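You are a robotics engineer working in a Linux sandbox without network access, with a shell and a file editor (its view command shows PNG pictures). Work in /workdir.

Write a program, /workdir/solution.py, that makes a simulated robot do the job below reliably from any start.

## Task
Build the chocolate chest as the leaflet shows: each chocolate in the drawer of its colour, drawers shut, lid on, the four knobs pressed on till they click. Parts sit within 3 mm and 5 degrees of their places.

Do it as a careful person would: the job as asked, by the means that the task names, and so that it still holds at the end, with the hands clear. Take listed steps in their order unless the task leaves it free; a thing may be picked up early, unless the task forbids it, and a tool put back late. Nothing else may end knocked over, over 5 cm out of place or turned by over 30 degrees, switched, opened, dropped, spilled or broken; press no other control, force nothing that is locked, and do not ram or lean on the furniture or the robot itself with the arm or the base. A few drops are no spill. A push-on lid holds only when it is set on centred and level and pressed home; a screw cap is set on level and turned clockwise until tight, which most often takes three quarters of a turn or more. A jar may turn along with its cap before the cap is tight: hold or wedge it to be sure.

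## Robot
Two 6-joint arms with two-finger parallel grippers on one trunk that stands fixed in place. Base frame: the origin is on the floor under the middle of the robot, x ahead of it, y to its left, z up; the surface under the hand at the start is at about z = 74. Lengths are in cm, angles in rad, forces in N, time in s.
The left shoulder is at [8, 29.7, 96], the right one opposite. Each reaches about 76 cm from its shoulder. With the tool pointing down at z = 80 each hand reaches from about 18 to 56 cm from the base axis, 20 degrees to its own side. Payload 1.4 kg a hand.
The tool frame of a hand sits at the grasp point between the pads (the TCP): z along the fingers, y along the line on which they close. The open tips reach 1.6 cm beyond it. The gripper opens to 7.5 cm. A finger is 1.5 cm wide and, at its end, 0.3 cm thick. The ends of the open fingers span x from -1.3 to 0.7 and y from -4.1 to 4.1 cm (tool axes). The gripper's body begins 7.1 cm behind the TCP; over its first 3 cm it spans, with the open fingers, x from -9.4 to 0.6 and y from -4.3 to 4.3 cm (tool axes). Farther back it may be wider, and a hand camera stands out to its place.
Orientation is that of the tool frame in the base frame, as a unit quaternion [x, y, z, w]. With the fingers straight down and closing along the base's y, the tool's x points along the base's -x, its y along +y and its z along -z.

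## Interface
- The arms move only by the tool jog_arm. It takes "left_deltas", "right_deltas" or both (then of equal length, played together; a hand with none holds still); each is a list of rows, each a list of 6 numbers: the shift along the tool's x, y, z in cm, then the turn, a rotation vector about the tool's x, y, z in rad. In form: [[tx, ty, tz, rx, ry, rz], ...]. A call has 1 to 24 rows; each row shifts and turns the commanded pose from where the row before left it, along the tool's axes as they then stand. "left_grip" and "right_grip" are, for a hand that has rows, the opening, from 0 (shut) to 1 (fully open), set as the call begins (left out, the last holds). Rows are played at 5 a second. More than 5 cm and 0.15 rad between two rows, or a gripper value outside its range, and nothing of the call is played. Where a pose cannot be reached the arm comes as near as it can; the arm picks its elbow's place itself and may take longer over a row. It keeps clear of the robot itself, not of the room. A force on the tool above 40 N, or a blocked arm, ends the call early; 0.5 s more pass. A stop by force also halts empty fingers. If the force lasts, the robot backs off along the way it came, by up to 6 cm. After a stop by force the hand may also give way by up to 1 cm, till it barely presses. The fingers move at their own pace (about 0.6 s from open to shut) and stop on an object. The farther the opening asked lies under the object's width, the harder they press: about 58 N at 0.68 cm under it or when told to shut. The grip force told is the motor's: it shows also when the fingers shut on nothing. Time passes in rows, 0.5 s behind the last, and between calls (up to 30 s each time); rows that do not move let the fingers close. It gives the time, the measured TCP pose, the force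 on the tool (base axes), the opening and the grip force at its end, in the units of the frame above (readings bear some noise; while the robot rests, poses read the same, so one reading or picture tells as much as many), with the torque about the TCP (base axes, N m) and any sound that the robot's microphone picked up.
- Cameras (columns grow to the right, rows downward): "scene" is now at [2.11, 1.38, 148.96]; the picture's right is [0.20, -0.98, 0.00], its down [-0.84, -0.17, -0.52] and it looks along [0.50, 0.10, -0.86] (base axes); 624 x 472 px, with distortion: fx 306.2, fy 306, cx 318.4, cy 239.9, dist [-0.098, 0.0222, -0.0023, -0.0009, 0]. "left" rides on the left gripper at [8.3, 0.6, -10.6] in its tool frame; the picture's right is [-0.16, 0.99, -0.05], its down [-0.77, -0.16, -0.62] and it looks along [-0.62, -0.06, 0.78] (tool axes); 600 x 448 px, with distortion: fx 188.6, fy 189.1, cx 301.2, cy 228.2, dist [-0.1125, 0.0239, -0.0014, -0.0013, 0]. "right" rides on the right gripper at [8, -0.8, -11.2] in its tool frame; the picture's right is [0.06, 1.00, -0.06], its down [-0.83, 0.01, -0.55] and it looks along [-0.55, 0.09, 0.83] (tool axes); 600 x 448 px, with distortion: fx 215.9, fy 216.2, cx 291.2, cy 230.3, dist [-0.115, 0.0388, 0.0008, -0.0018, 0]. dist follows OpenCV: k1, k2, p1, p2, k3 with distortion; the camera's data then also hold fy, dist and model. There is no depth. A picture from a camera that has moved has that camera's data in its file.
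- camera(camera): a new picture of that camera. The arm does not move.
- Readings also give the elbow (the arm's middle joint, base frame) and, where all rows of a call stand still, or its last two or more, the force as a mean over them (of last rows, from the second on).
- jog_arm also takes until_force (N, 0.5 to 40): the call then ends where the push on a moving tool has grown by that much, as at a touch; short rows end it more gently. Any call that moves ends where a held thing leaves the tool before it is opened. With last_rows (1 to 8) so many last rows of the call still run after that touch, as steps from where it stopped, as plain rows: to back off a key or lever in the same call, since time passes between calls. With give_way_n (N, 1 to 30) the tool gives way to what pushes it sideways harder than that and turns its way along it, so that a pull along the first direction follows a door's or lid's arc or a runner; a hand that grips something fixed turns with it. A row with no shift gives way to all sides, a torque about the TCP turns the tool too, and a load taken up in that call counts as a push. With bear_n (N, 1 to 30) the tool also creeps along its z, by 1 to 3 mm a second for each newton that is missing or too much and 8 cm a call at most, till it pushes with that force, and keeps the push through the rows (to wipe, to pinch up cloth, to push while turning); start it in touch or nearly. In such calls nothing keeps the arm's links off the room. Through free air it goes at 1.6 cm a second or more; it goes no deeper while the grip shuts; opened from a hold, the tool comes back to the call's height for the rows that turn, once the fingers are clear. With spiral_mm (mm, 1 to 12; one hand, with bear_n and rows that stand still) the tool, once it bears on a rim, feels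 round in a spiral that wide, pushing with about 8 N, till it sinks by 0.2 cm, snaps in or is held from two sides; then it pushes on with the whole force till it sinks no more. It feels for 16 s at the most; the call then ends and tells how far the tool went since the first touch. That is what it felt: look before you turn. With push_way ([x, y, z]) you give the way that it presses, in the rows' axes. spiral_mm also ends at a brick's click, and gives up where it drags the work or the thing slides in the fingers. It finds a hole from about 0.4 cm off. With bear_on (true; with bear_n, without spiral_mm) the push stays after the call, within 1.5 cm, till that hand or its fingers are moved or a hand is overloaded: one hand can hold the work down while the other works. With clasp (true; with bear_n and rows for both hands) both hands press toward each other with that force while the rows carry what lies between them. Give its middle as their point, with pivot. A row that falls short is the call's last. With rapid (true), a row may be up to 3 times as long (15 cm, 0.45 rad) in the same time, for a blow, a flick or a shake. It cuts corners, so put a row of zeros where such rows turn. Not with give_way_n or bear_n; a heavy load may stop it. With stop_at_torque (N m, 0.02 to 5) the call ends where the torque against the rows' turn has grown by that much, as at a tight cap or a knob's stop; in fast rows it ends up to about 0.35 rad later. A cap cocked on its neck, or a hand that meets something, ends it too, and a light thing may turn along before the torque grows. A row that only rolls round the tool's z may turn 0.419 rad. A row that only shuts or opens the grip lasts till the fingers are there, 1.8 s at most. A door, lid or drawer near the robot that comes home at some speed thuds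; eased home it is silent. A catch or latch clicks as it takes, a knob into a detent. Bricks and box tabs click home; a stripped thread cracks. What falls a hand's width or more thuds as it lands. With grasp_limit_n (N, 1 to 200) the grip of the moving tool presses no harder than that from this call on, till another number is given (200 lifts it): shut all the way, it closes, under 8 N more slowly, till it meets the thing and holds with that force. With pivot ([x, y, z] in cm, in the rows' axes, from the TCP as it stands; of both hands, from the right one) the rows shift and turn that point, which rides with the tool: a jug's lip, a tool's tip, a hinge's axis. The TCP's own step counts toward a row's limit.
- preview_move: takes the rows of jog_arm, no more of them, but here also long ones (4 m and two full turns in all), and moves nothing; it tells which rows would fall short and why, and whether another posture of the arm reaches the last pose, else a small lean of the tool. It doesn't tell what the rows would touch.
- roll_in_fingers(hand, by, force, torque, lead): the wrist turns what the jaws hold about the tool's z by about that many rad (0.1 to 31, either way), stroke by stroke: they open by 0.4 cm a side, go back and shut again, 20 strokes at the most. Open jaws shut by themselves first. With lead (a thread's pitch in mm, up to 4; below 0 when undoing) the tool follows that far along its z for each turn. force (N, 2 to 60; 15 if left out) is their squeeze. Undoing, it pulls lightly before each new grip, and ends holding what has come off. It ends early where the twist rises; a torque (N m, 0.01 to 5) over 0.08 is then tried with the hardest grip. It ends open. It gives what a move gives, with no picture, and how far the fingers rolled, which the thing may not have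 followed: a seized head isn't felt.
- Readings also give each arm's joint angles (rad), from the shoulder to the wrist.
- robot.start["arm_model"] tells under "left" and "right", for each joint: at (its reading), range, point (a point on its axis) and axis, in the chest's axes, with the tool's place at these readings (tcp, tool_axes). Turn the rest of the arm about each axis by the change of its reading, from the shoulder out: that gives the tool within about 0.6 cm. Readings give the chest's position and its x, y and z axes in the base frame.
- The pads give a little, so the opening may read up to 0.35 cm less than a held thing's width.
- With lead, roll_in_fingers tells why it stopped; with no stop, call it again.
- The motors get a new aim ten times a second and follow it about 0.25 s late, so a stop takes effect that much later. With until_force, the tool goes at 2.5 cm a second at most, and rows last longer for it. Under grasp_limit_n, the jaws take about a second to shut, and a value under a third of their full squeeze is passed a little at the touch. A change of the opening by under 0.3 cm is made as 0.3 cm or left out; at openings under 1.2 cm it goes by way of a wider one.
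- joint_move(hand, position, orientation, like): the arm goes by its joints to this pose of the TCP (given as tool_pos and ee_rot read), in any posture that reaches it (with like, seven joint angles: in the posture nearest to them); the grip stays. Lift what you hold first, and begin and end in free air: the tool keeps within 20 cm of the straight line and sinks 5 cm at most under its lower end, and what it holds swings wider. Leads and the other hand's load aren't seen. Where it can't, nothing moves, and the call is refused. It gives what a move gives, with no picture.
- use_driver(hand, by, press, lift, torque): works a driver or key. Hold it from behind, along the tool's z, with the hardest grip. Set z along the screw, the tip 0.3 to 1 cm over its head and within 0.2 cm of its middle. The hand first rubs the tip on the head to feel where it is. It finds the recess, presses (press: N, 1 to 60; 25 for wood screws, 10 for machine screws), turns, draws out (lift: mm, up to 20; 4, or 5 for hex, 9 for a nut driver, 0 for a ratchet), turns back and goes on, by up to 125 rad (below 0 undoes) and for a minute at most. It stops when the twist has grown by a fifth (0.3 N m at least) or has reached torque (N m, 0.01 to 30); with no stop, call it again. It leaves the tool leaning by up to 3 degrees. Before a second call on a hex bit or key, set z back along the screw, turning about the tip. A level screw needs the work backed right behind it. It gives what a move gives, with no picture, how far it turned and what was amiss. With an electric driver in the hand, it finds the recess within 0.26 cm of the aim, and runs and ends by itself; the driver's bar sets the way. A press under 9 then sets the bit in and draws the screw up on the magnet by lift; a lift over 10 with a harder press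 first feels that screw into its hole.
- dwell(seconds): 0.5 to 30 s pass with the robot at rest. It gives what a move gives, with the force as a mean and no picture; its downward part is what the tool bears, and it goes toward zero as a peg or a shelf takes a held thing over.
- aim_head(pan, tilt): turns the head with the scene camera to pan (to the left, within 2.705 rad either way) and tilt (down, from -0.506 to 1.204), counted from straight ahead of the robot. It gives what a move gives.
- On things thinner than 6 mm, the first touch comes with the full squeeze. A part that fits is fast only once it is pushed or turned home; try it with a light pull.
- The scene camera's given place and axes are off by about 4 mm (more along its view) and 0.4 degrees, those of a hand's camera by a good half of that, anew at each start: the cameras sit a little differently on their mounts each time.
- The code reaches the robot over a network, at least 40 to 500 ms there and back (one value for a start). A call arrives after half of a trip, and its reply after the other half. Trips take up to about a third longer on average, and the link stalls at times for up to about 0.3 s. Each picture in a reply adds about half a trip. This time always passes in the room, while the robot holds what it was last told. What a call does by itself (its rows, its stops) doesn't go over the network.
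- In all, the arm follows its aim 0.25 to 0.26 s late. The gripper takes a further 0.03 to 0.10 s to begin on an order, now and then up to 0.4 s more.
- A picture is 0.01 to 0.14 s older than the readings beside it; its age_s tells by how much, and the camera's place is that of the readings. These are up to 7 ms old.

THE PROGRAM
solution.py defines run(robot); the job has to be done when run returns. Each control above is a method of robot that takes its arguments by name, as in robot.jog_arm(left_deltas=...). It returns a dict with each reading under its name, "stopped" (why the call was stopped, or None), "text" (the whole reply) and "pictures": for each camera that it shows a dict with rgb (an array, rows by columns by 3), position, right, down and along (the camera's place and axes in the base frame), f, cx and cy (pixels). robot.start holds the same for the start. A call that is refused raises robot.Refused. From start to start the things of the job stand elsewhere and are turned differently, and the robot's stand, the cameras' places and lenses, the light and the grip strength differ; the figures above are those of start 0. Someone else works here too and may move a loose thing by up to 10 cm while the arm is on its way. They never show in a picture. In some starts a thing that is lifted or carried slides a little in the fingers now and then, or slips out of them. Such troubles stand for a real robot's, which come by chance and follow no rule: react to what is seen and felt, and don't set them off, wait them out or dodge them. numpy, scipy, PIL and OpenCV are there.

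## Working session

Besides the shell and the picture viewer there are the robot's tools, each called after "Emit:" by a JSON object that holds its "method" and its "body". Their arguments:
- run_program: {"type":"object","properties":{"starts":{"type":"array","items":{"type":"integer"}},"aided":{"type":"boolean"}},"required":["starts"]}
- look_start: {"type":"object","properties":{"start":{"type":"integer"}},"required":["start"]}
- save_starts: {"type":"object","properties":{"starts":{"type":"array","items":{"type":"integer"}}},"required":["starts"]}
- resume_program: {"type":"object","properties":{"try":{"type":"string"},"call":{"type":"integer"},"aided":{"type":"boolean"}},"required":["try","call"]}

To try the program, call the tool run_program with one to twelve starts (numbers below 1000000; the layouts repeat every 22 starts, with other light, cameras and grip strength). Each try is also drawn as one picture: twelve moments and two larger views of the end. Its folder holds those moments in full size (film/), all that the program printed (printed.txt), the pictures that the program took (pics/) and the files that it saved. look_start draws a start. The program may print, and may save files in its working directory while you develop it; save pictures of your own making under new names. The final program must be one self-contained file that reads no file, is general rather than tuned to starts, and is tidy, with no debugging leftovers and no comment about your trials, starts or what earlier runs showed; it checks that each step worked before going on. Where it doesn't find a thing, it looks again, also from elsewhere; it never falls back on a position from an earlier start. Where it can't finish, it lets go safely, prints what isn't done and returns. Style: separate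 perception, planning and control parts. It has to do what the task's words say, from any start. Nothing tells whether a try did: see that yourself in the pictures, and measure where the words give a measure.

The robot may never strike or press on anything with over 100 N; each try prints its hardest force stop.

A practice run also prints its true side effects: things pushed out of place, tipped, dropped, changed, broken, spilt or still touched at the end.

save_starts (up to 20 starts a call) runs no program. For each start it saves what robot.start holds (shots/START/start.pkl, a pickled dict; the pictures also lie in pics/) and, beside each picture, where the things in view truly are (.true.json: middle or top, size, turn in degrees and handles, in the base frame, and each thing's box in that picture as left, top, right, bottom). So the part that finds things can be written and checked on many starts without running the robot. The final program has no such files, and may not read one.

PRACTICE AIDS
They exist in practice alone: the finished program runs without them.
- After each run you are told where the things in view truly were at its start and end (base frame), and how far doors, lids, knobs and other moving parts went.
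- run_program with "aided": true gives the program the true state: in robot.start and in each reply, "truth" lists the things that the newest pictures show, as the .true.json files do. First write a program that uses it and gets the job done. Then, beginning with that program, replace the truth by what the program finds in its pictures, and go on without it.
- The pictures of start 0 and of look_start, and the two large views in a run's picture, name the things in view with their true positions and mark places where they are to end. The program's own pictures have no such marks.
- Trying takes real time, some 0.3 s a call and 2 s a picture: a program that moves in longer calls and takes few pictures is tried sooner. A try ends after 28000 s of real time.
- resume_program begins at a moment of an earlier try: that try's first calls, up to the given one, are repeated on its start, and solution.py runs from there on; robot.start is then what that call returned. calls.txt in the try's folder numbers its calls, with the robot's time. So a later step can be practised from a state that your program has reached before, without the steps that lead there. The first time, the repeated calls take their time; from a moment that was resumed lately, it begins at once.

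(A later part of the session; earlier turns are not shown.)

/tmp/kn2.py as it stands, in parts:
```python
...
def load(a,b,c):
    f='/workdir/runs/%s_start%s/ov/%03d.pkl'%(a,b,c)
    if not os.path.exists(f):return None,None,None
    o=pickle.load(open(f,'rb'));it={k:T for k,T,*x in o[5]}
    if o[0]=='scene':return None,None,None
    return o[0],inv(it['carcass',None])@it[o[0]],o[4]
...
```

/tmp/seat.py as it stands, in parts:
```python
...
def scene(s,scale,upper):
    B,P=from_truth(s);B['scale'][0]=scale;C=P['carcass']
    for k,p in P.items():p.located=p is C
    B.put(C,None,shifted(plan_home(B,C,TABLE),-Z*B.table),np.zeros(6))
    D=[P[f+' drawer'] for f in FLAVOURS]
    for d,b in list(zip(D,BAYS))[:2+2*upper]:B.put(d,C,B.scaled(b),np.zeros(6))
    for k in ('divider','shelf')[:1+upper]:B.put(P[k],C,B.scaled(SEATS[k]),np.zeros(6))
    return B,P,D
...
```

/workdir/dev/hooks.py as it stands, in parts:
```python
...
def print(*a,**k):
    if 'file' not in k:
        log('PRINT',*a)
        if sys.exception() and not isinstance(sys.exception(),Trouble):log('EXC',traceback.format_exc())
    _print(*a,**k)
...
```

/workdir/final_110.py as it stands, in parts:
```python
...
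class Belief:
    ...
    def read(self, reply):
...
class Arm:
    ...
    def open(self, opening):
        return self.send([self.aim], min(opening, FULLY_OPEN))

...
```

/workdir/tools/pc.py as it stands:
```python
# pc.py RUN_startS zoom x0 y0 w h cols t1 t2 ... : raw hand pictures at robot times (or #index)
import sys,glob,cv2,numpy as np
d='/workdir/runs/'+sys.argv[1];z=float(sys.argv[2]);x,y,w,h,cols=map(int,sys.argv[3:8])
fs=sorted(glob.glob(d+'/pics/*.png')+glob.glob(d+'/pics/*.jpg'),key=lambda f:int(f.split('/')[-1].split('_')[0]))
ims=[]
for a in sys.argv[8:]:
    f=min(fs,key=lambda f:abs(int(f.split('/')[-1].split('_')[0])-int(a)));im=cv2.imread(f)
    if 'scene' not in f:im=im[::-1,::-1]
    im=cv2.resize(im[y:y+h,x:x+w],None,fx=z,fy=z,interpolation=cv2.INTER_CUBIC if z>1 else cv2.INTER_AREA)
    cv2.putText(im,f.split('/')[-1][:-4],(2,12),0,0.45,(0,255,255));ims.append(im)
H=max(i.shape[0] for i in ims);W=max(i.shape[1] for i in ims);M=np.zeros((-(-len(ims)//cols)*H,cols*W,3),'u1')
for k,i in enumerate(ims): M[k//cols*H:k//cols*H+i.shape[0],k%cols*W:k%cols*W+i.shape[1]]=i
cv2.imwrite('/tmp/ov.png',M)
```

```bash
cd /workdir && python3 tools/pc.py 110_start529 1.0 180 110 240 210 5 474 476 478 489 495 501 507 510 513 516 518 535 540 544 546 550 552 554 557 562; cp /tmp/ov.png /tmp/ov1.png; sed -n '476,490p;516,536p' runs/110_start529/calls.txt | tr '\n' ';'
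python3 - <<'E'
import cv2,glob,json,numpy as np
exec(open('/workdir/final_110.py').read())
ends={523:(42.9,-2.9,79),524:(40.4,-4.1,81),525:(40.3,-4.1,81),526:(42.7,3.2,79.4),527:(41,-5.1,80),528:(41.1,-5.4,80),530:(42,-2.2,79),531:(41.6,-2.6,80.6),532:(44.7,4.4,81)}
f=sorted(glob.glob('runs/110_start523/pics/*scene.json'))[3];print();print(open(f).read()[:400])
for s in ends:
    fs=sorted(glob.glob(f'runs/110_start{s}/pics/*scene.png'),key=lambda f:int(f.split('/')[-1].split('_')[0]))
    print(s,[int(f.split('/')[-1].split('_')[0]) for f in fs])
E
```

```text
476 813.5 s jog_arm;477 814.5 s jog_arm;478 815.5 s jog_arm;479 816.8 s jog_arm;480 817.8 s jog_arm;481 818.8 s jog_arm;482 820.1 s jog_arm;483 821.1 s jog_arm;484 822.1 s jog_arm;485 823.5 s jog_arm;486 824.5 s jog_arm;487 825.3 s jog_arm;488 826.1 s jog_arm;489 827.9 s jog_arm;490 828.0 s camera;516 856.9 s jog_arm;517 857.0 s camera;518 857.9 s joint_move;519 863.4 s jog_arm;520 865.2 s jog_arm;521 865.3 s camera;522 866.5 s joint_move;523 867.7 s jog_arm;524 871.2 s jog_arm;525 872.6 s jog_arm;526 872.7 s camera;527 873.7 s jog_arm;528 874.5 s jog_arm;529 875.9 s jog_arm;530 876.0 s camera;531 877.8 s jog_arm;532 879.3 s jog_arm;533 881.3 s jog_arm;534 883.1 s jog_arm;535 883.2 s camera;536 884.2 s joint_move;
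{"position": [2.52, 1.82, 149.55], "right": [0.2468, -0.9691, 0.0], "down": [-0.7876, -0.2006, -0.5826], "along": [0.5645, 0.1438, -0.8128], "f": 286.2, "cx": 319.0, "cy": 223.0, "fy": 287.0, "dist": [-0.0769, 0.0107, -0.0011, -0.0009, 0], "model": "radial", "age_s": 0.077}
523 [0, 7, 9, 56, 87, 122, 156, 240, 308, 354, 393, 437, 477, 522, 566, 638, 681, 740, 790, 848, 895, 941]
524 [0, 8, 10, 57, 91, 122, 149, 181, 241, 303, 373, 422, 460, 506, 574, 591, 592, 647, 686, 725, 758, 809, 853, 918, 998]
525 [0, 8, 10, 56, 91, 114, 139, 172, 235, 296, 398, 482, 530, 571, 593, 594, 694, 770, 857, 927, 976, 1017, 1062, 1125, 1193]
526 [0, 7, 9, 57, 87, 117, 176, 227, 293, 380, 421, 461, 532, 612, 653, 714, 751, 822, 890, 934, 985]
527 [0, 7, 9, 56, 88, 149, 220, 267, 313, 358, 399, 449, 497, 545, 585, 624, 703, 753, 828, 894]
528 [0, 8, 10, 59, 88, 117, 211, 299, 345, 418, 500, 555, 634, 685, 754, 807, 843, 897, 956, 1001, 1065]
530 [0, 7, 9, 57, 82, 111, 168, 238, 305, 366, 430, 490, 554, 599, 637, 704, 736, 801, 819, 820, 847, 912, 1017, 1061]
531 [0, 7, 9, 54, 84, 112, 144, 203, 263, 310, 383, 461, 497, 540, 585, 627, 667, 704, 791, 848, 890, 935]
532 [0, 7, 9, 58, 96, 125, 154, 219, 277, 396, 427, 507, 589, 668, 712, 759, 807, 867, 922, 992, 1012, 1013, 1043, 1105, 1150, 1169, 1170, 1199, 1225, 1270]
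```

View /tmp/ov1.png

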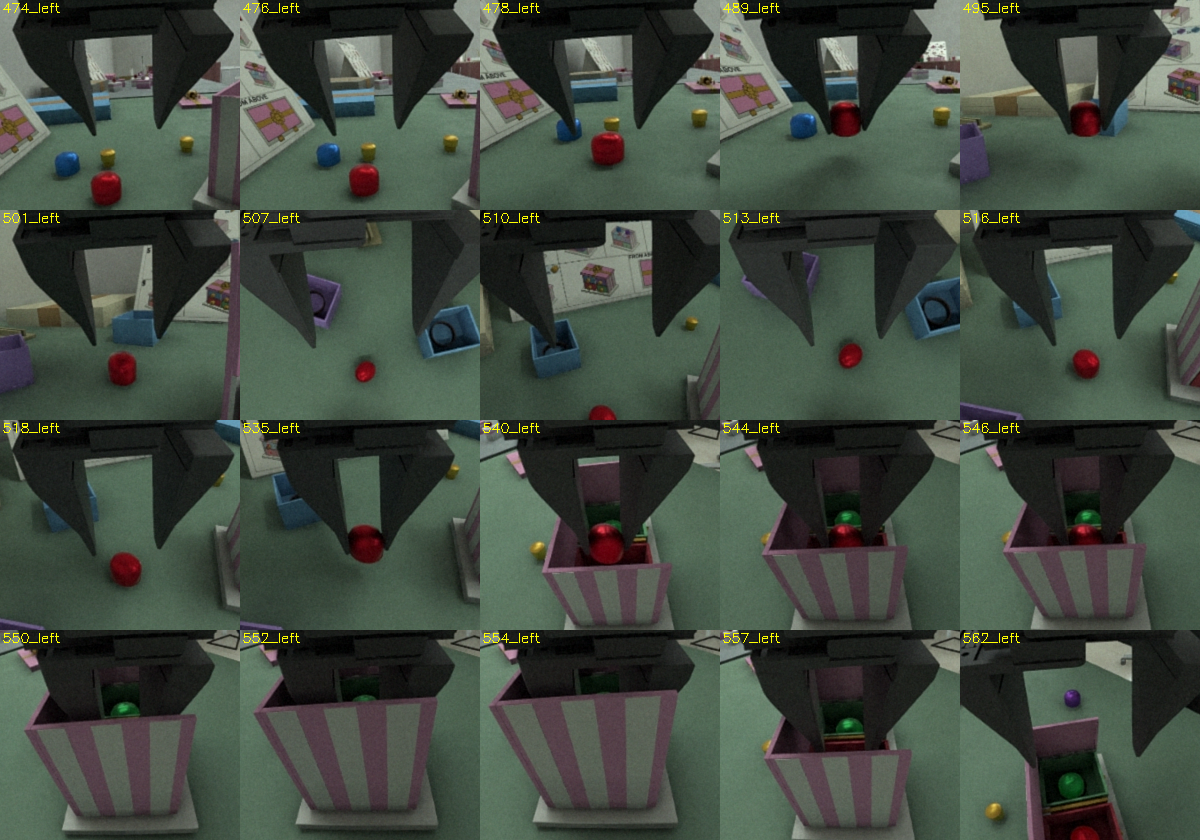

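```bash
cd /workdir && python3 - <<'E'
import glob,cv2,numpy as np
d='runs/110_start529/'
calls=[l.split() for l in open(d+'calls.txt')]
cams=[c for c in calls if c[-1]=='camera']
pics=sorted([f.split('/')[-1] for f in glob.glob(d+'pics/*.png')],key=lambda f:int(f.split('_')[0]))[3:]
print(len(cams),len(pics))
m={int(p.split('_')[0]):int(c[0]) for p,c in zip(pics,cams)}
for a,b in ((426,434),(478,489),(518,535),(772,781),(811,821)):
    print(a,b,m[a],m[b],[(c[-1][:3],round(float(c[1])-float(p[1]),1)) for p,c in zip(calls,calls[1:]) if c[0].isdigit() and m[a]<int(c[0])<=m[b]])
def c(n,x,y,w=100,h=100,z=4):
    im=cv2.imread(d+'pics/'+n+'.png')[::-1,::-1]
    im=cv2.resize(im[y:y+h,x:x+w],None,fx=z,fy=z,interpolation=cv2.INTER_CUBIC)
    im=np.clip(im*1.7,0,255).astype('u1');cv2.putText(im,n,(2,12),0,0.45,(0,255,255));return im
cv2.imwrite('/tmp/ov.png',np.hstack([c('478_left',257,195),c('489_left',257,180),c('535_left',257,180)]))
E
grep -h -B1 -A0 ' gap ' runs/107_*/log.txt runs/109_*/log.txt | grep ' gap ' | awk '$6>2.3 && $6<3.0 {print $4,$6,$7, $4-$6}' | sort -k3 -n | tail -8
```

```text
408 408
426 434 384 392 [('jog', 1.9), ('jog', 1.6), ('jog', 1.6), ('jog', 1.0), ('jog', 1.0), ('jog', 1.3), ('jog', 1.8), ('cam', 0.1)]
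478 489 435 446 [('jog', 1.7), ('jog', 1.6), ('jog', 1.0), ('jog', 1.4), ('joi', 0.7), ('jog', 0.9), ('jog', 0.9), ('jog', 1.0), ('jog', 1.3), ('jog', 1.8), ('cam', 0.1)]
518 535 474 490 [('jog', 2.4), ('jog', 1.6), ('jog', 1.0), ('jog', 1.0), ('jog', 1.3), ('jog', 1.0), ('jog', 1.0), ('jog', 1.3), ('jog', 1.0), ('jog', 1.0), ('jog', 1.4), ('jog', 1.0), ('jog', 0.8), ('jog', 0.8), ('jog', 1.8), ('cam', 0.1)]
772 781 723 732 [('jog', 1.8), ('jog', 1.6), ('jog', 1.6), ('jog', 1.6), ('jog', 1.0), ('jog', 1.0), ('jog', 1.3), ('jog', 1.8), ('cam', 0.1)]
811 821 762 772 [('jog', 1.6), ('cam', 0.1), ('jog', 1.7), ('jog', 1.6), ('jog', 1.6), ('jog', 0.9), ('jog', 0.8), ('jog', 1.3), ('jog', 1.8), ('cam', 0.1)]
2.78 2.86 4.8 -0.08
2.78 2.85 4.9 -0.07
2.76 2.82 5.1 -0.06
2.77 2.82 5.1 -0.05
2.49 2.55 5.3 -0.06
2.49 2.55 5.3 -0.06
2.73 2.82 5.6 -0.09
2.49 2.55 5.7 -0.06
```

View /tmp/ov.png

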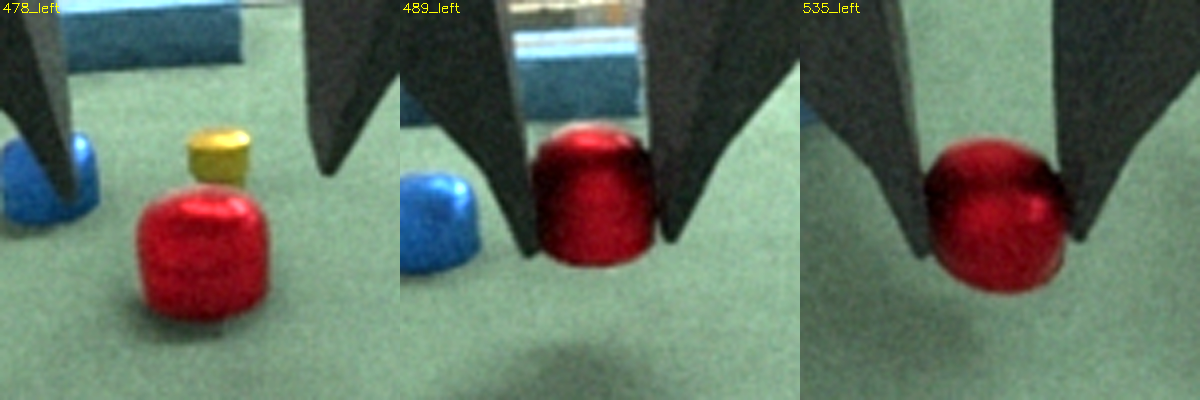

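```bash
cd /workdir && cat runs/*/log.txt | grep ' STOP ' | sed -E 's/^\[[^]]*\] //; s/[0-9.]+/N/g' | sort | uniq -c | sort -rn | head -8; python3 - <<'E'
import glob,re
n=0;picks=0
for f in sorted(glob.glob('/workdir/runs/*/log.txt')):
    if int(f.split('/')[-2][:3])<60: continue
    L=open(f).read().split('\n');on=None
    for i,l in enumerate(L):
        if ' PICK ' in l: on=i if 'chocolate' in l else None; picks+=on is not None
        elif ' gap ' in l or 'PRINT' in l: on=None
        elif on is not None and (' STOP ' in l or 'RELAX' in l):
            n+=1
            if n>0: print(f.split('/')[-2],'|',L[on][:70],'|',L[i-1][:30],'|',l[:110],'|',L[i+1][:70],'|',L[i+2][:50])
print(n,picks)
E
```

```text
    115 STOP stopped in row N (left hand): the held thing left the tool; the commanded pose is now the measured one
     51 STOP stopped in row N (right hand): the held thing left the tool; the commanded pose is now the measured one
     38 STOP stopped in row N (left hand): the arm was blocked; the commanded pose is now the measured one
     19 STOP stopped in row N (left hand): the arm was blocked (arm near the other arm); the commanded pose is now the measured one
     15 STOP stopped in row N (left hand): the arm was blocked (forearm on something outside); the commanded pose is now the measured one
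      3 STOP stopped (left hand): the held thing left the tool; the commanded pose is now the measured one
      1 STOP stopped in row N (right hand): the force on the tool passed its limit at N N (the readings are from after the stop); the commanded pose is now the me
      1 STOP stopped in row N (left hand): the force on the tool passed its limit at N N (the readings are from after the stop); the commanded pose is now the mea
060_start61 | [101 159s] PICK green chocolate left round [0.   0.   1.55] 0 0 at [42 | [107 166s]   glide l True left | [114 177s] STOP stopped in row 1 (left hand): the held thing left the tool; the commanded pose is now the meas | [124 189s] STOP stopped in row 1 (left hand): the held thing left the  | [181 271s] PRINT green 1.5 0.17 1 6/5>6/5 10/9>14/
060_start61 | [101 159s] PICK green chocolate left round [0.   0.   1.55] 0 0 at [42 | [114 177s] STOP stopped in row | [124 189s] STOP stopped in row 1 (left hand): the held thing left the tool; the commanded pose is now the meas | [181 271s] PRINT green 1.5 0.17 1 6/5>6/5 10/9>14/5 14/6>14/6 14/5>14/ | [182 272s]   glide l True left [-1.5 -0.1 -1.   0.
060_start61 | [182 272s] PICK blue chocolate left round [0.   0.   1.55] 20 0 at [57 | [188 280s]   glide l nudge lef | [199 297s] STOP stopped in row 1 (left hand): the held thing left the tool; the commanded pose is now the meas | [200 298s] STOP stopped (left hand): the held thing left the tool; the | [237 353s] PRINT blue 4 0.24 0 4/4 22/18 22/6 22/5
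060_start61 | [182 272s] PICK blue chocolate left round [0.   0.   1.55] 20 0 at [57 | [199 297s] STOP stopped in row | [200 298s] STOP stopped (left hand): the held thing left the tool; the commanded pose is now the measured one | [237 353s] PRINT blue 4 0.24 0 4/4 22/18 22/6 22/5 22/6 22/6 22/6 25/0 | [238 355s]   glide l True left [-3.5 -0.5 -2.1  0.
061_start61 | [61 92s] PICK red chocolate left round [0.   0.   1.55] 30 0 at [61.4  | [68 103s]   glide l True left  | [80 116s] STOP stopped in row 1 (left hand): the held thing left the tool; the commanded pose is now the measu | [110 148s] PRINT red left 0.07 0 3/3 14/11 10/11 3/4 10/11 6/3 14/11 1 | [111 149s]   glide l True left [-3.5 -0.1 -1.1  0.
061_start61 | [128 166s] PICK green chocolate left round [0.   0.   1.55] 0 0 at [42 | [136 176s]   glide l True left | [142 182s] STOP stopped in row 1 (left hand): the held thing left the tool; the commanded pose is now the meas | [178 218s] PRINT green left 0.11 0 6/4 6/6 10/0 10/0 10/0 10/0 10/0 10 | [179 220s]   glide l True left [-0.9 -0.1 -0.8  0.
062_start1003 | [42 74s] PICK red chocolate left round [0.   0.   1.55] 20 0 at [60.1  | [49 86s]   glide l True left [ | [63 101s] STOP stopped in row 1 (left hand): the held thing left the tool; the commanded pose is now the measu | [125 163s] PRINT red left 20 0.14 ['5/4', '8/4', '8/5'] {'5/4': 1, '8/ | [126 165s]   glide l True left [ 2.4 -0.6  1.3 -0.
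062_start1003 | [126 165s] PICK green chocolate left round [0.   0.   1.55] 0 0 at [46 | [135 176s]   glide l nudge lef | [137 179s] STOP stopped in row 1 (left hand): the held thing left the tool; the commanded pose is now the meas | [211 259s] PRINT green left 0 0.14 ['14/0', '14/0', '14/0'] {'14/0': 2 | [212 260s]   glide l True left [ 0.6 -0.5 -0.3  0.
062_start1003 | [212 260s] PICK blue chocolate left round [0.   0.   1.55] 0 0 at [35. | [220 270s]   glide l True left | [225 275s] STOP stopped in row 1 (left hand): the held thing left the tool; the commanded pose is now the meas | [232 283s] STOP stopped in row 1 (left hand): the held thing left the  | [245 297s] STOP stopped in row 1 (left hand): the 
062_start1003 | [212 260s] PICK blue chocolate left round [0.   0.   1.55] 0 0 at [35. | [225 275s] STOP stopped in row | [232 283s] STOP stopped in row 1 (left hand): the held thing left the tool; the commanded pose is now the meas | [245 297s] STOP stopped in row 1 (left hand): the held thing left the  | [294 350s] STOP stopped in row 1 (left hand): the 
062_start1003 | [212 260s] PICK blue chocolate left round [0.   0.   1.55] 0 0 at [35. | [232 283s] STOP stopped in row | [245 297s] STOP stopped in row 1 (left hand): the held thing left the tool; the commanded pose is now the meas | [294 350s] STOP stopped in row 1 (left hand): the held thing left the  | [299 355s] PRINT blue left 0 0.11 ['9/4', '14/10',
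062_start1003 | [212 260s] PICK blue chocolate left round [0.   0.   1.55] 0 0 at [35. | [245 297s] STOP stopped in row | [294 350s] STOP stopped in row 1 (left hand): the held thing left the tool; the commanded pose is now the meas | [299 355s] PRINT blue left 0 0.11 ['9/4', '14/10', '6/3'] {'9/4': 1, ' | [300 357s]   glide l True left [ 2.3 -0.9  1.   0.
062_start1003 | [302 362s] PICK purple chocolate right round [0.   0.   1.55] 30 0 at  | [312 379s]   glide r nudge lef | [314 382s] STOP stopped in row 1 (right hand): the held thing left the tool; the commanded pose is now the mea | [388 458s] PRINT purple right 30 0.17 ['19/0', '19/0', '19/0'] {'19/0' | [389 460s]   glide r True left [-5.7  0.5 -3.7 -0.
062_start61 | [128 172s] PICK green chocolate left round [0.   0.   1.55] 0 0 at [42 | [136 182s]   glide l True left | [138 184s] STOP stopped in row 1 (left hand): the held thing left the tool; the commanded pose is now the meas | [212 258s] PRINT green left 0 0.14 ['10/0', '10/0', '10/0'] {'10/0': 2 | [213 260s]   glide l True left [ 0.3 -0.3 -1.1  0.
062_start61 | [213 260s] PICK blue chocolate left round [0.   0.   1.55] 20 0 at [57 | [222 272s]   glide l nudge lef | [230 280s] STOP stopped in row 1 (left hand): the held thing left the tool; the commanded pose is now the meas | [261 315s] STOP stopped in row 1 (left hand): the held thing left the  | [268 322s] STOP stopped in row 1 (left hand): the 
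062_start61 | [213 260s] PICK blue chocolate left round [0.   0.   1.55] 20 0 at [57 | [230 280s] STOP stopped in row | [261 315s] STOP stopped in row 1 (left hand): the held thing left the tool; the commanded pose is now the meas | [268 322s] STOP stopped in row 1 (left hand): the held thing left the  | [275 329s] STOP stopped in row 1 (left hand): the 
062_start61 | [213 260s] PICK blue chocolate left round [0.   0.   1.55] 20 0 at [57 | [261 315s] STOP stopped in row | [268 322s] STOP stopped in row 1 (left hand): the held thing left the tool; the commanded pose is now the meas | [275 329s] STOP stopped in row 1 (left hand): the held thing left the  | [288 343s] STOP stopped in row 1 (left hand): the 
062_start61 | [213 260s] PICK blue chocolate left round [0.   0.   1.55] 20 0 at [57 | [268 322s] STOP stopped in row | [275 329s] STOP stopped in row 1 (left hand): the held thing left the tool; the commanded pose is now the meas | [288 343s] STOP stopped in row 1 (left hand): the held thing left the  | [302 357s] PRINT blue left 20 0.11 ['3/3', '6/4', 
062_start61 | [213 260s] PICK blue chocolate left round [0.   0.   1.55] 20 0 at [57 | [275 329s] STOP stopped in row | [288 343s] STOP stopped in row 1 (left hand): the held thing left the tool; the commanded pose is now the meas | [302 357s] PRINT blue left 20 0.11 ['3/3', '6/4', '14/11'] {'3/3': 1,  | [303 359s]   glide l True left [-2.2 -0.1 -1.8  0.
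076_start1026 | [353 543s] PICK green chocolate left round [0.  0.  1.6] 10 0 at [30.  | [360 555s]   glide l nudge lef | [374 572s] STOP stopped in row 1 (left hand): the held thing left the tool; the commanded pose is now the meas | [383 582s] STOP stopped in row 1 (left hand): the held thing left the  | [386 585s] PRINT 1.5 0.06 gap -0.11..0.01 t 1.7 F 
076_start1026 | [353 543s] PICK green chocolate left round [0.  0.  1.6] 10 0 at [30.  | [374 572s] STOP stopped in row | [383 582s] STOP stopped in row 1 (left hand): the held thing left the tool; the commanded pose is now the meas | [386 585s] PRINT 1.5 0.06 gap -0.11..0.01 t 1.7 F 1.4 3.3 5.1 8.1 8.9  | [391 591s] STOP stopped in row 1 (left hand): the 
080_start1026 | [353 543s] PICK green chocolate left round [0.  0.  1.6] 0 0 at [30. 1 | [360 555s]   glide l nudge lef | [378 574s] STOP stopped in row 1 (left hand): the held thing left the tool; the commanded pose is now the meas | [382 578s] STOP stopped in row 1 (left hand): the held thing left the  | [386 583s] STOP stopped in row 1 (left hand): the 
080_start1026 | [353 543s] PICK green chocolate left round [0.  0.  1.6] 0 0 at [30. 1 | [378 574s] STOP stopped in row | [382 578s] STOP stopped in row 1 (left hand): the held thing left the tool; the commanded pose is now the meas | [386 583s] STOP stopped in row 1 (left hand): the held thing left the  | [435 637s] PRINT green chocolate left 0 21>-8/6.1 
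080_start1026 | [353 543s] PICK green chocolate left round [0.  0.  1.6] 0 0 at [30. 1 | [382 578s] STOP stopped in row | [386 583s] STOP stopped in row 1 (left hand): the held thing left the tool; the commanded pose is now the meas | [435 637s] PRINT green chocolate left 0 21>-8/6.1 22>-3/2.7 27>0/1.5 2 | [437 639s]   glide l True left [1.7 0.1 0.1 0.  0.
080_start1026 | [439 645s] PICK red chocolate right round [-0.14 -0.04  1.73] 48 0 at  | [447 660s]   glide r nudge lef | [459 675s] STOP stopped in row 1 (right hand): the held thing left the tool; the commanded pose is now the mea | [463 679s] STOP stopped in row 1 (right hand): the held thing left the | [473 690s] STOP stopped in row 1 (right hand): the
080_start1026 | [439 645s] PICK red chocolate right round [-0.14 -0.04  1.73] 48 0 at  | [459 675s] STOP stopped in row | [463 679s] STOP stopped in row 1 (right hand): the held thing left the tool; the commanded pose is now the mea | [473 690s] STOP stopped in row 1 (right hand): the held thing left the | [477 694s] STOP stopped in row 1 (right hand): the
080_start1026 | [439 645s] PICK red chocolate right round [-0.14 -0.04  1.73] 48 0 at  | [463 679s] STOP stopped in row | [473 690s] STOP stopped in row 1 (right hand): the held thing left the tool; the commanded pose is now the mea | [477 694s] STOP stopped in row 1 (right hand): the held thing left the | [484 702s] STOP stopped in row 1 (right hand): the
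080_start1026 | [439 645s] PICK red chocolate right round [-0.14 -0.04  1.73] 48 0 at  | [473 690s] STOP stopped in row | [477 694s] STOP stopped in row 1 (right hand): the held thing left the tool; the commanded pose is now the mea | [484 702s] STOP stopped in row 1 (right hand): the held thing left the | [506 726s] STOP stopped in row 1 (right hand): the
080_start1026 | [439 645s] PICK red chocolate right round [-0.14 -0.04  1.73] 48 0 at  | [477 694s] STOP stopped in row | [484 702s] STOP stopped in row 1 (right hand): the held thing left the tool; the commanded pose is now the mea | [506 726s] STOP stopped in row 1 (right hand): the held thing left the | [510 730s] STOP stopped in row 1 (right hand): the
080_start1026 | [439 645s] PICK red chocolate right round [-0.14 -0.04  1.73] 48 0 at  | [484 702s] STOP stopped in row | [506 726s] STOP stopped in row 1 (right hand): the held thing left the tool; the commanded pose is now the mea | [510 730s] STOP stopped in row 1 (right hand): the held thing left the | [526 749s] STOP stopped in row 1 (right hand): the
080_start1026 | [439 645s] PICK red chocolate right round [-0.14 -0.04  1.73] 48 0 at  | [506 726s] STOP stopped in row | [510 730s] STOP stopped in row 1 (right hand): the held thing left the tool; the commanded pose is now the mea | [526 749s] STOP stopped in row 1 (right hand): the held thing left the | [527 750s] PRINT red chocolate right 48 30>-5/3.0 
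080_start1026 | [439 645s] PICK red chocolate right round [-0.14 -0.04  1.73] 48 0 at  | [510 730s] STOP stopped in row | [526 749s] STOP stopped in row 1 (right hand): the held thing left the tool; the commanded pose is now the mea | [527 750s] PRINT red chocolate right 48 30>-5/3.0 25>-8/4.3 22>-9/5.3  | [529 752s]   glide r True left [-0.6  0.1 -0.8 -1.
080_start1026 | [534 765s] PICK blue chocolate left round [0.  0.  1.6] 0 0 at [25.9 2 | [540 774s]   glide l True left | [549 785s] STOP stopped in row 1 (left hand): the held thing left the tool; the commanded pose is now the meas | [613 858s] PRINT blue chocolate left 0 28>-1/0.9 29>0/0.7 20>-10/0.0 3 | [615 861s]   glide l True left [ 0.5  0.1  0.2 -0.
083_start1037 | [624 997s] PICK green chocolate left round [0.  0.  1.6] 0 0 at [46.2  | [631 1011s]   glide l nudge le | [637 1019s] STOP stopped in row 1 (left hand): the held thing left the tool; the commanded pose is now the mea | [638 1020s] gap 2.41 of 2.51 5.8 | [639 1022s]   glide l True left [ 0.1  0.1 -0.2 -0
084_start1038 | [802 1172s] PICK green chocolate left round [0.  0.  1.6] 42 0 at [ 44 | [813 1192s]   glide l nudge le | [816 1196s] STOP stopped in row 1 (left hand): the held thing left the tool; the commanded pose is now the mea | [817 1196s] gap 2.79 of 2.85 4.7 | [818 1198s]   glide l True left [ 1.8  0.1  0.5  0
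084_start1039 | [44 74s] PICK blue chocolate right round [0.  0.  1.6] 42 0 at [51.    | [53 90s]   glide r nudge left  | [56 93s] STOP stopped in row 1 (right hand): the held thing left the tool; the commanded pose is now the measu | [57 94s] gap 2.39 of 2.48 6.1 | [58 96s]   glide r True left [-0.6  0.1 -0.6  0.1 
084_start1040 | [87 173s] PICK purple chocolate left round [0.  0.  1.6] 42 0 at [36.7 | [95 188s]   glide l nudge left | [98 192s] STOP stopped in row 1 (left hand): the held thing left the tool; the commanded pose is now the measu | [99 193s] gap 2.7 of 2.79 4.9 | [100 195s]   glide l True left [ 1.1 -0.1  0.7 -0.
084_start1040 | [701 1202s] PICK green chocolate right round [0.  0.  1.6] 10 0 at [ 3 | [708 1216s]   glide r nudge le | [711 1220s] STOP stopped in row 1 (right hand): the held thing left the tool; the commanded pose is now the me | [712 1221s] gap 2.7 of 2.79 5.3 | [713 1223s]   glide r True left [ 1.8 -0.9  0.7  0
084_start1050 | [75 148s] PICK red chocolate right round [0.  0.  1.6] 42 0 at [41.1   | [83 162s]   glide r nudge left | [86 166s] STOP stopped in row 1 (right hand): the held thing left the tool; the commanded pose is now the meas | [87 167s] gap 2.62 of 2.69 4.8 | [88 169s]   glide r True left [ 0.4  0.  -0.2 -0. 
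084_start1052 | [385 516s] PICK blue chocolate left round [0.  0.  1.6] 0 0 at [19.9 - | [392 527s]   glide l True left | [395 530s] STOP stopped in row 1 (left hand): the held thing left the tool; the commanded pose is now the meas | [396 531s] gap 2.77 of 2.85 5.6 | [397 533s]   glide l True left [ 0.5  0.1  1.  -0.
085_start1041 | [526 726s] PICK blue chocolate right round [-0.14 -0.08  1.72] 54.5 0  | [534 742s]   glide r nudge lef | [537 745s] STOP stopped in row 1 (right hand): the held thing left the tool; the commanded pose is now the mea | [541 749s] gap 2.62 of 2.73 5.3 | [542 750s]   glide r True left [ 1.1  0.3  0.5 -0.
095_start1053 | [856 1317s] PICK blue chocolate left round [0.  0.  1.6] 10 0 at [47.8 | [865 1333s]   glide l nudge le | [868 1336s] STOP stopped in row 1 (left hand): the held thing left the tool; the commanded pose is now the mea | [869 1337s] gap 2.65 of 2.73 4.9 | [870 1338s]   glide l True left [-0.8  0.1 -0.9  0
095_start1054 | [615 1121s] PICK blue chocolate left round [0.  0.  1.6] 0 0 at [40. 2 | [623 1134s]   glide l True lef | [626 1138s] STOP stopped in row 1 (left hand): the held thing left the tool; the commanded pose is now the mea | [627 1139s] gap 2.41 of 2.5 5.9 | [628 1141s]   glide l True left [ 0.6  0.1 -0.   0
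095_start1055 | [234 401s] PICK blue chocolate right round [0.  0.  1.6] 10 0 at [ 54. | [244 421s]   glide r nudge lef | [247 425s] STOP stopped in row 1 (right hand): the held thing left the tool; the commanded pose is now the mea | [248 426s] gap 2.44 of 2.51 4.4 | [249 428s]   glide r True left [ 0.2 -0.3  0.4  0.
096_start1057 | [418 756s] PICK red chocolate left round [0.  0.  1.6] 10 0 at [42.2 1 | [426 768s]   glide l True left | [429 772s] STOP stopped in row 1 (left hand): the held thing left the tool; the commanded pose is now the meas | [430 773s] gap 2.77 of 2.82 5.2 | [431 775s]   glide l True left [ 0.9 -0.1  1.1  0.
096_start1058 | [267 389s] PICK green chocolate right round [0.  0.  1.6] 10 0 at [ 53 | [274 401s]   glide r True left | [277 404s] STOP stopped in row 1 (right hand): the held thing left the tool; the commanded pose is now the mea | [278 405s] gap 2.52 of 2.55 6.0 | [279 407s]   glide r True left [ 1.6 -0.2  2.   0.
096_start1059 | [623 850s] PICK green chocolate left round [0.  0.  1.6] 0 0 at [46.7  | [630 861s]   glide l nudge lef | [636 868s] STOP stopped in row 1 (left hand): the held thing left the tool; the commanded pose is now the meas | [637 868s] gap 2.4 of 2.51 6.0 | [638 870s]   glide l True left [ 0.2  0.   0.4  0.
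096_start1061 | [608 797s] PICK red chocolate right round [0.  0.  1.6] 10 0 at [ 56.9 | [618 813s]   glide r nudge lef | [621 816s] STOP stopped in row 1 (right hand): the held thing left the tool; the commanded pose is now the mea | [622 817s] gap 2.41 of 2.49 5.5 | [623 819s]   glide r True left [-0.4 -0.3 -0.7  0.
096_start1061 | [676 877s] PICK purple chocolate left round [0.  0.  1.6] 0 0 at [60.5 | [680 885s] look l [ 0.1 -0.3   | [681 887s] RELAX left [ -1. -18.  60. -41.  -7.  -1.] | [684 888s] look l [ 0.2 -0.4  0.4 -0.   0.1  0.1] 1 | purple chocolate | [684 888s] PICK purple chocolate left round [0.  0
096_start1062 | [664 1106s] PICK green chocolate right round [0.  0.  1.6] 10 0 at [ 2 | [670 1118s]   glide r True lef | [673 1122s] STOP stopped in row 1 (right hand): the held thing left the tool; the commanded pose is now the me | [674 1123s] gap 2.71 of 2.79 4.6 | [675 1125s]   glide r True left [-1.2  0.1  0.1 -0
096_start1063 | [335 518s] PICK green chocolate right round [0.  0.  1.6] 42 0 at [ 63 | [342 531s]   glide r True left | [348 538s] STOP stopped in row 1 (right hand): the held thing left the tool; the commanded pose is now the mea | [349 539s] gap 2.64 of 2.73 6.0 | [350 541s]   glide r True left [ 0.7 -0.   1.3  0.
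096_start1064 | [376 606s] PICK red chocolate left round [0.  0.  1.6] 42 0 at [60.5 1 | [385 623s]   glide l nudge lef | [388 626s] STOP stopped in row 1 (left hand): the held thing left the tool; the commanded pose is now the meas | [389 627s] gap 2.47 of 2.53 4.4 | [390 629s]   glide l True left [-0.8  0.3  0.7 -0.
096_start1082 | [408 642s] PICK red chocolate left round [0.  0.  1.6] 10 0 at [28.  1 | [415 654s]   glide l nudge lef | [418 657s] STOP stopped in row 1 (left hand): the held thing left the tool; the commanded pose is now the meas | [419 658s] gap 2.79 of 2.85 4.8 | [420 660s]   glide l True left [-0.6 -0.3  0.4  0.
096_start1082 | [883 1353s] PICK green chocolate left round [0.  0.  1.6] 0 0 at [32.  | [889 1364s]   glide l True lef | [892 1368s] STOP stopped in row 1 (left hand): the held thing left the tool; the commanded pose is now the mea | [893 1369s] gap 2.77 of 2.85 4.7 | [894 1370s]   glide l True left [-2.2  0.2 -0.  -0
099_start1067 | [685 1072s] PICK purple chocolate left round [0.  0.  1.6] 42 0 at [61 | [693 1090s]   glide l nudge le | [696 1094s] STOP stopped in row 1 (left hand): the held thing left the tool; the commanded pose is now the mea | [697 1095s] gap 2.74 of 2.82 4.4 | [698 1096s]   glide l True left [-1.  -0.  -0.9  0
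099_start1068 | [260 424s] PICK purple chocolate right round [0.  0.  1.6] 42 0 at [60 | [267 440s]   glide r True left | [273 447s] STOP stopped in row 1 (right hand): the held thing left the tool; the commanded pose is now the mea | [274 448s] gap 2.41 of 2.5 5.6 | [275 450s]   glide r True left [-0.5  0.4  0.1 -0.
099_start1068 | [287 466s] PICK purple chocolate right round [0.  0.  1.6] 10 0 at [ 3 | [293 475s]   glide r True left | [296 478s] STOP stopped in row 1 (right hand): the held thing left the tool; the commanded pose is now the mea | [297 479s] gap 2.41 of 2.5 5.8 | [298 481s]   glide r True left [ 0.7 -0.3  0.5  0.
099_start1069 | [922 1371s] PICK purple chocolate right round [0.  0.  1.6] 42 0 at [5 | [931 1388s]   glide r nudge le | [934 1391s] STOP stopped in row 1 (right hand): the held thing left the tool; the commanded pose is now the me | [935 1392s] gap 2.45 of 2.53 4.7 | [936 1394s]   glide r True left [ 1.8  0.   0.5  0
099_start1070 | [620 814s] PICK red chocolate left round [0.  0.  1.6] 42 0 at [59.4 1 | [627 826s]   glide l True left | [633 832s] STOP stopped in row 1 (left hand): the held thing left the tool; the commanded pose is now the meas | [634 833s] gap 2.52 of 2.59 5.6 | [635 835s]   glide l True left [-2.8  0.1 -0.8 -0.
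099_start1072 | [78 138s] PICK red chocolate right round [0.  0.  1.6] 42 0 at [40.6   | [88 154s]   glide r nudge left | [91 157s] STOP stopped in row 1 (right hand): the held thing left the tool; the commanded pose is now the meas | [92 158s] gap 2.63 of 2.69 5.2 | [93 160s]   glide r True left [ 3.5  0.2  0.7  0. 
099_start1075 | [337 583s] PICK green chocolate left round [0.  0.  1.6] 10 0 at [45.8 | [345 596s]   glide l True left | [348 600s] STOP stopped in row 1 (left hand): the held thing left the tool; the commanded pose is now the meas | [349 601s] gap 2.65 of 2.73 4.6 | [350 603s]   glide l True left [ 0.3 -0.1  0.5  0.
099_start1086 | [749 1163s] PICK purple chocolate right round [0.  0.  1.6] 42 0 at [5 | [760 1183s]   glide r nudge le | [763 1187s] STOP stopped in row 1 (right hand): the held thing left the tool; the commanded pose is now the me | [764 1188s] gap 2.45 of 2.52 5.2 | [765 1190s]   glide r True left [-1.2 -0.3 -0.4  0
099_start1086 | [776 1206s] PICK purple chocolate right round [0.  0.  1.6] 10 0 at [2 | [783 1216s]   glide r nudge le | [786 1220s] STOP stopped in row 1 (right hand): the held thing left the tool; the commanded pose is now the me | [787 1221s] gap 2.45 of 2.52 5.0 | [788 1223s]   glide r True left [-1.7 -0.  -0.7 -0
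105_start1089 | [682 923s] PICK purple chocolate left round [0.  0.  1.6] 0 0 at [41.8 | [690 932s]   glide l True left | [696 938s] STOP stopped in row 1 (left hand): the held thing left the tool; the commanded pose is now the meas | [700 942s] gap 2.78 of 2.82 2.9 | [701 944s]   glide l True left [ 3.1  0.1  1.3 -0.
107_start1088 | [348 526s] PICK green chocolate right round [0.  0.  1.6] 10 0 at [ 38 | [357 538s]   glide r nudge lef | [369 550s] STOP stopped in row 1 (right hand): the held thing left the tool; the commanded pose is now the mea | [370 551s] gap 2.73 of 2.82 5.6 | [371 553s]   glide r True left [ 1.   0.7 -1.  -0.
107_start1101 | [400 702s] PICK red chocolate left round [0.  0.  1.6] 10 0 at [50.  1 | [410 719s]   glide l nudge lef | [413 723s] STOP stopped in row 1 (left hand): the held thing left the tool; the commanded pose is now the meas | [414 724s] gap 2.77 of 2.82 5.1 | [415 726s]   glide l True left [ 0.4  0.5  0.2 -0.
107_start1102 | [600 840s] PICK red chocolate left round [0.  0.  1.6] 0 0 at [57.2 13 | [610 857s]   glide l nudge lef | [613 860s] STOP stopped in row 1 (left hand): the held thing left the tool; the commanded pose is now the meas | [614 861s] gap 2.49 of 2.55 5.3 | [615 863s]   glide l True left [-0.9  1.6  1.6 -0.
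107_start1108 | [74 142s] PICK blue chocolate right round [0.  0.  1.6] 42 0 at [41.8  | [81 158s]   glide r True left  | [84 161s] STOP stopped in row 1 (right hand): the held thing left the tool; the commanded pose is now the meas | [85 162s] gap 2.47 of 2.52 4.4 | [86 164s]   glide r True left [ 4.8 -0.2 -0.   0. 
68 707
```

```bash
cd /workdir && cat > tools/upper.py <<'E'
# upper.py RUN start:scene_pic ... : leaflet panels and the open chest before the lid goes on
import cv2,glob,json,sys,numpy as np
def proj(j,p):
    R=np.array([j['right'],j['down'],j['along']]);K=np.array([[j['f'],0,j['cx']],[0,j['fy'],j['cy']],[0,0,1]])
    return cv2.projectPoints((np.array(p,float)-j['position'])@R.T,np.zeros(3),np.zeros(3),K,np.array(j['dist'],float))[0][:,0]
ims=[]
for a in sys.argv[2:]:
    s,n=a.split(':');d=f'/workdir/runs/{sys.argv[1]}_start{s}/pics/'
    j=json.load(open(d+f'{n}_scene.json'));im=cv2.imread(d+f'{n}_scene.png')
    u,v=proj(j,[(42,-1,80)])[0].astype(int)
    A=cv2.resize(im[v-50:v+50,u-50:u+50],(220,220),interpolation=cv2.INTER_CUBIC)
    u,v=proj(j,[(80,15,88)])[0].astype(int)
    B=cv2.resize(im[max(v-60,0):v+60,u-100:u+100],(366,220),interpolation=cv2.INTER_CUBIC)
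    M=np.clip(np.hstack([A*1.9,B*1.5]),0,255).astype('u1');cv2.putText(M,a,(2,14),0,0.5,(0,255,255));ims.append(M)
ims+=[ims[0]*0]*(len(ims)%2)
cv2.imwrite('/tmp/ov.png',np.vstack([np.hstack(ims[i:i+2]) for i in range(0,len(ims),2)]))
E
python3 tools/upper.py 110 523:681 524:725 525:927 526:714 527:585 528:807 530:704 531:667 532:867
```

```text
(no output)
```

View /tmp/ov.png

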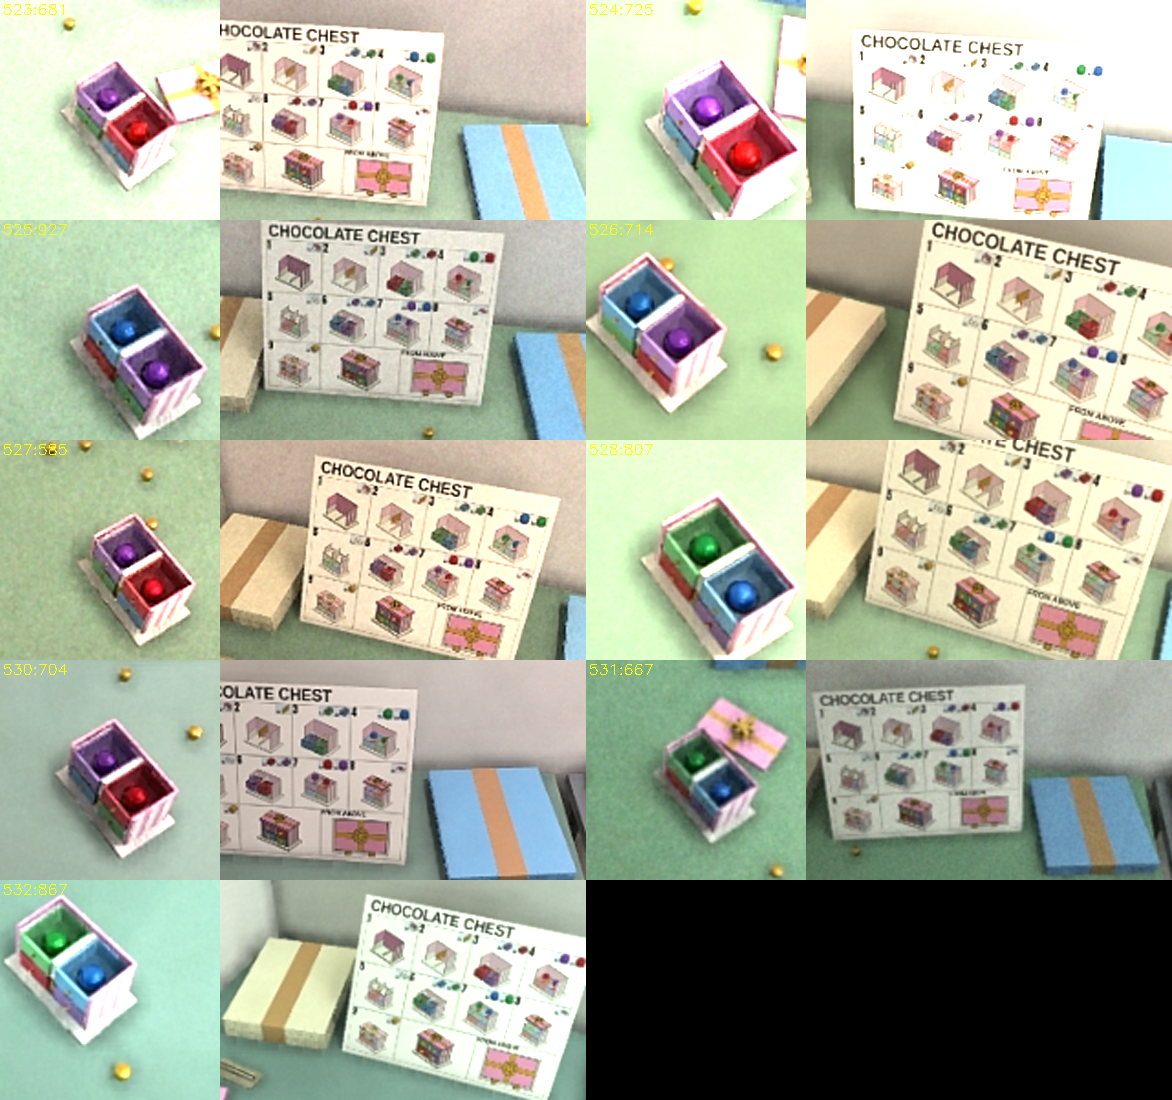

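```bash
cd /workdir && python3 - <<'E'
import glob,cv2,json,numpy as np
d='runs/110_start529/'
calls=[l.split() for l in open(d+'calls.txt')]
cams=[c for c in calls if c[-1]=='camera']
pics=sorted([f.split('/')[-1] for f in glob.glob(d+'pics/*.png')],key=lambda f:int(f.split('_')[0]))[3:]
m={int(p.split('_')[0]):int(c[0]) for p,c in zip(pics,cams)}
print([(c[-1][:3],round(float(c[1])-float(p[1]),1)) for p,c in zip(calls,calls[1:]) if c[0].isdigit() and m[1171]<int(c[0])<=m[1187]])
for n in ('1114','1123','1130','1152','1159','1164','1175','1177','1185'):
    j=json.load(open(d+f'pics/{n}_left.json'));print(n,j['position'],'pitch of view %.0f'%np.degrees(np.arcsin(j['along'][2])))
def c(n,x=245,y=150,w=120,h=150,z=3):
    im=cv2.imread(d+'pics/'+n+'.png')[::-1,::-1]
    im=cv2.resize(im[y:y+h,x:x+w],None,fx=z,fy=z,interpolation=cv2.INTER_CUBIC)
    im=np.clip(im*2.4,0,255).astype('u1');cv2.putText(im,n,(2,12),0,0.45,(0,255,255));return im
cv2.imwrite('/tmp/ov.png',np.hstack([c('1114_left'),c('1165_left'),c('1175_left'),c('1177_left')]))
E
grep -n '"knob"' src/h_planning.py
```

```text
[('jog', 2.6), ('jog', 1.0), ('joi', 0.8), ('cam', 0.1), ('jog', 4.0), ('cam', 0.1), ('cam', 0.3), ('jog', 2.3), ('cam', 0.1), ('jog', 2.5), ('jog', 1.6), ('jog', 1.6), ('jog', 1.6), ('cam', 0.1), ('jog', 2.6), ('cam', 0.1)]
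1114 [24.14, 10.5, 84.61] pitch of view 6
1123 [25.25, 9.75, 82.27] pitch of view 6
1130 [25.83, 9.18, 82.23] pitch of view 6
1152 [56.83, -1.24, 92.29] pitch of view -76
1159 [58.05, -0.93, 93.07] pitch of view -76
1164 [31.23, 14.23, 84.55] pitch of view 11
1175 [33.39, 14.12, 84.01] pitch of view 14
1177 [32.01, 15.83, 83.32] pitch of view 5
1185 [32.74, 15.32, 81.47] pitch of view 3
153:                                   "knob": (1.65 * Z, 1.7, 1.8, (-40, 0, 20, 35, 45))}[kind]
181:                             "knob": ([1.25 * Z, 0.95 * Z], 1.7, 1.84)}[kind]
```

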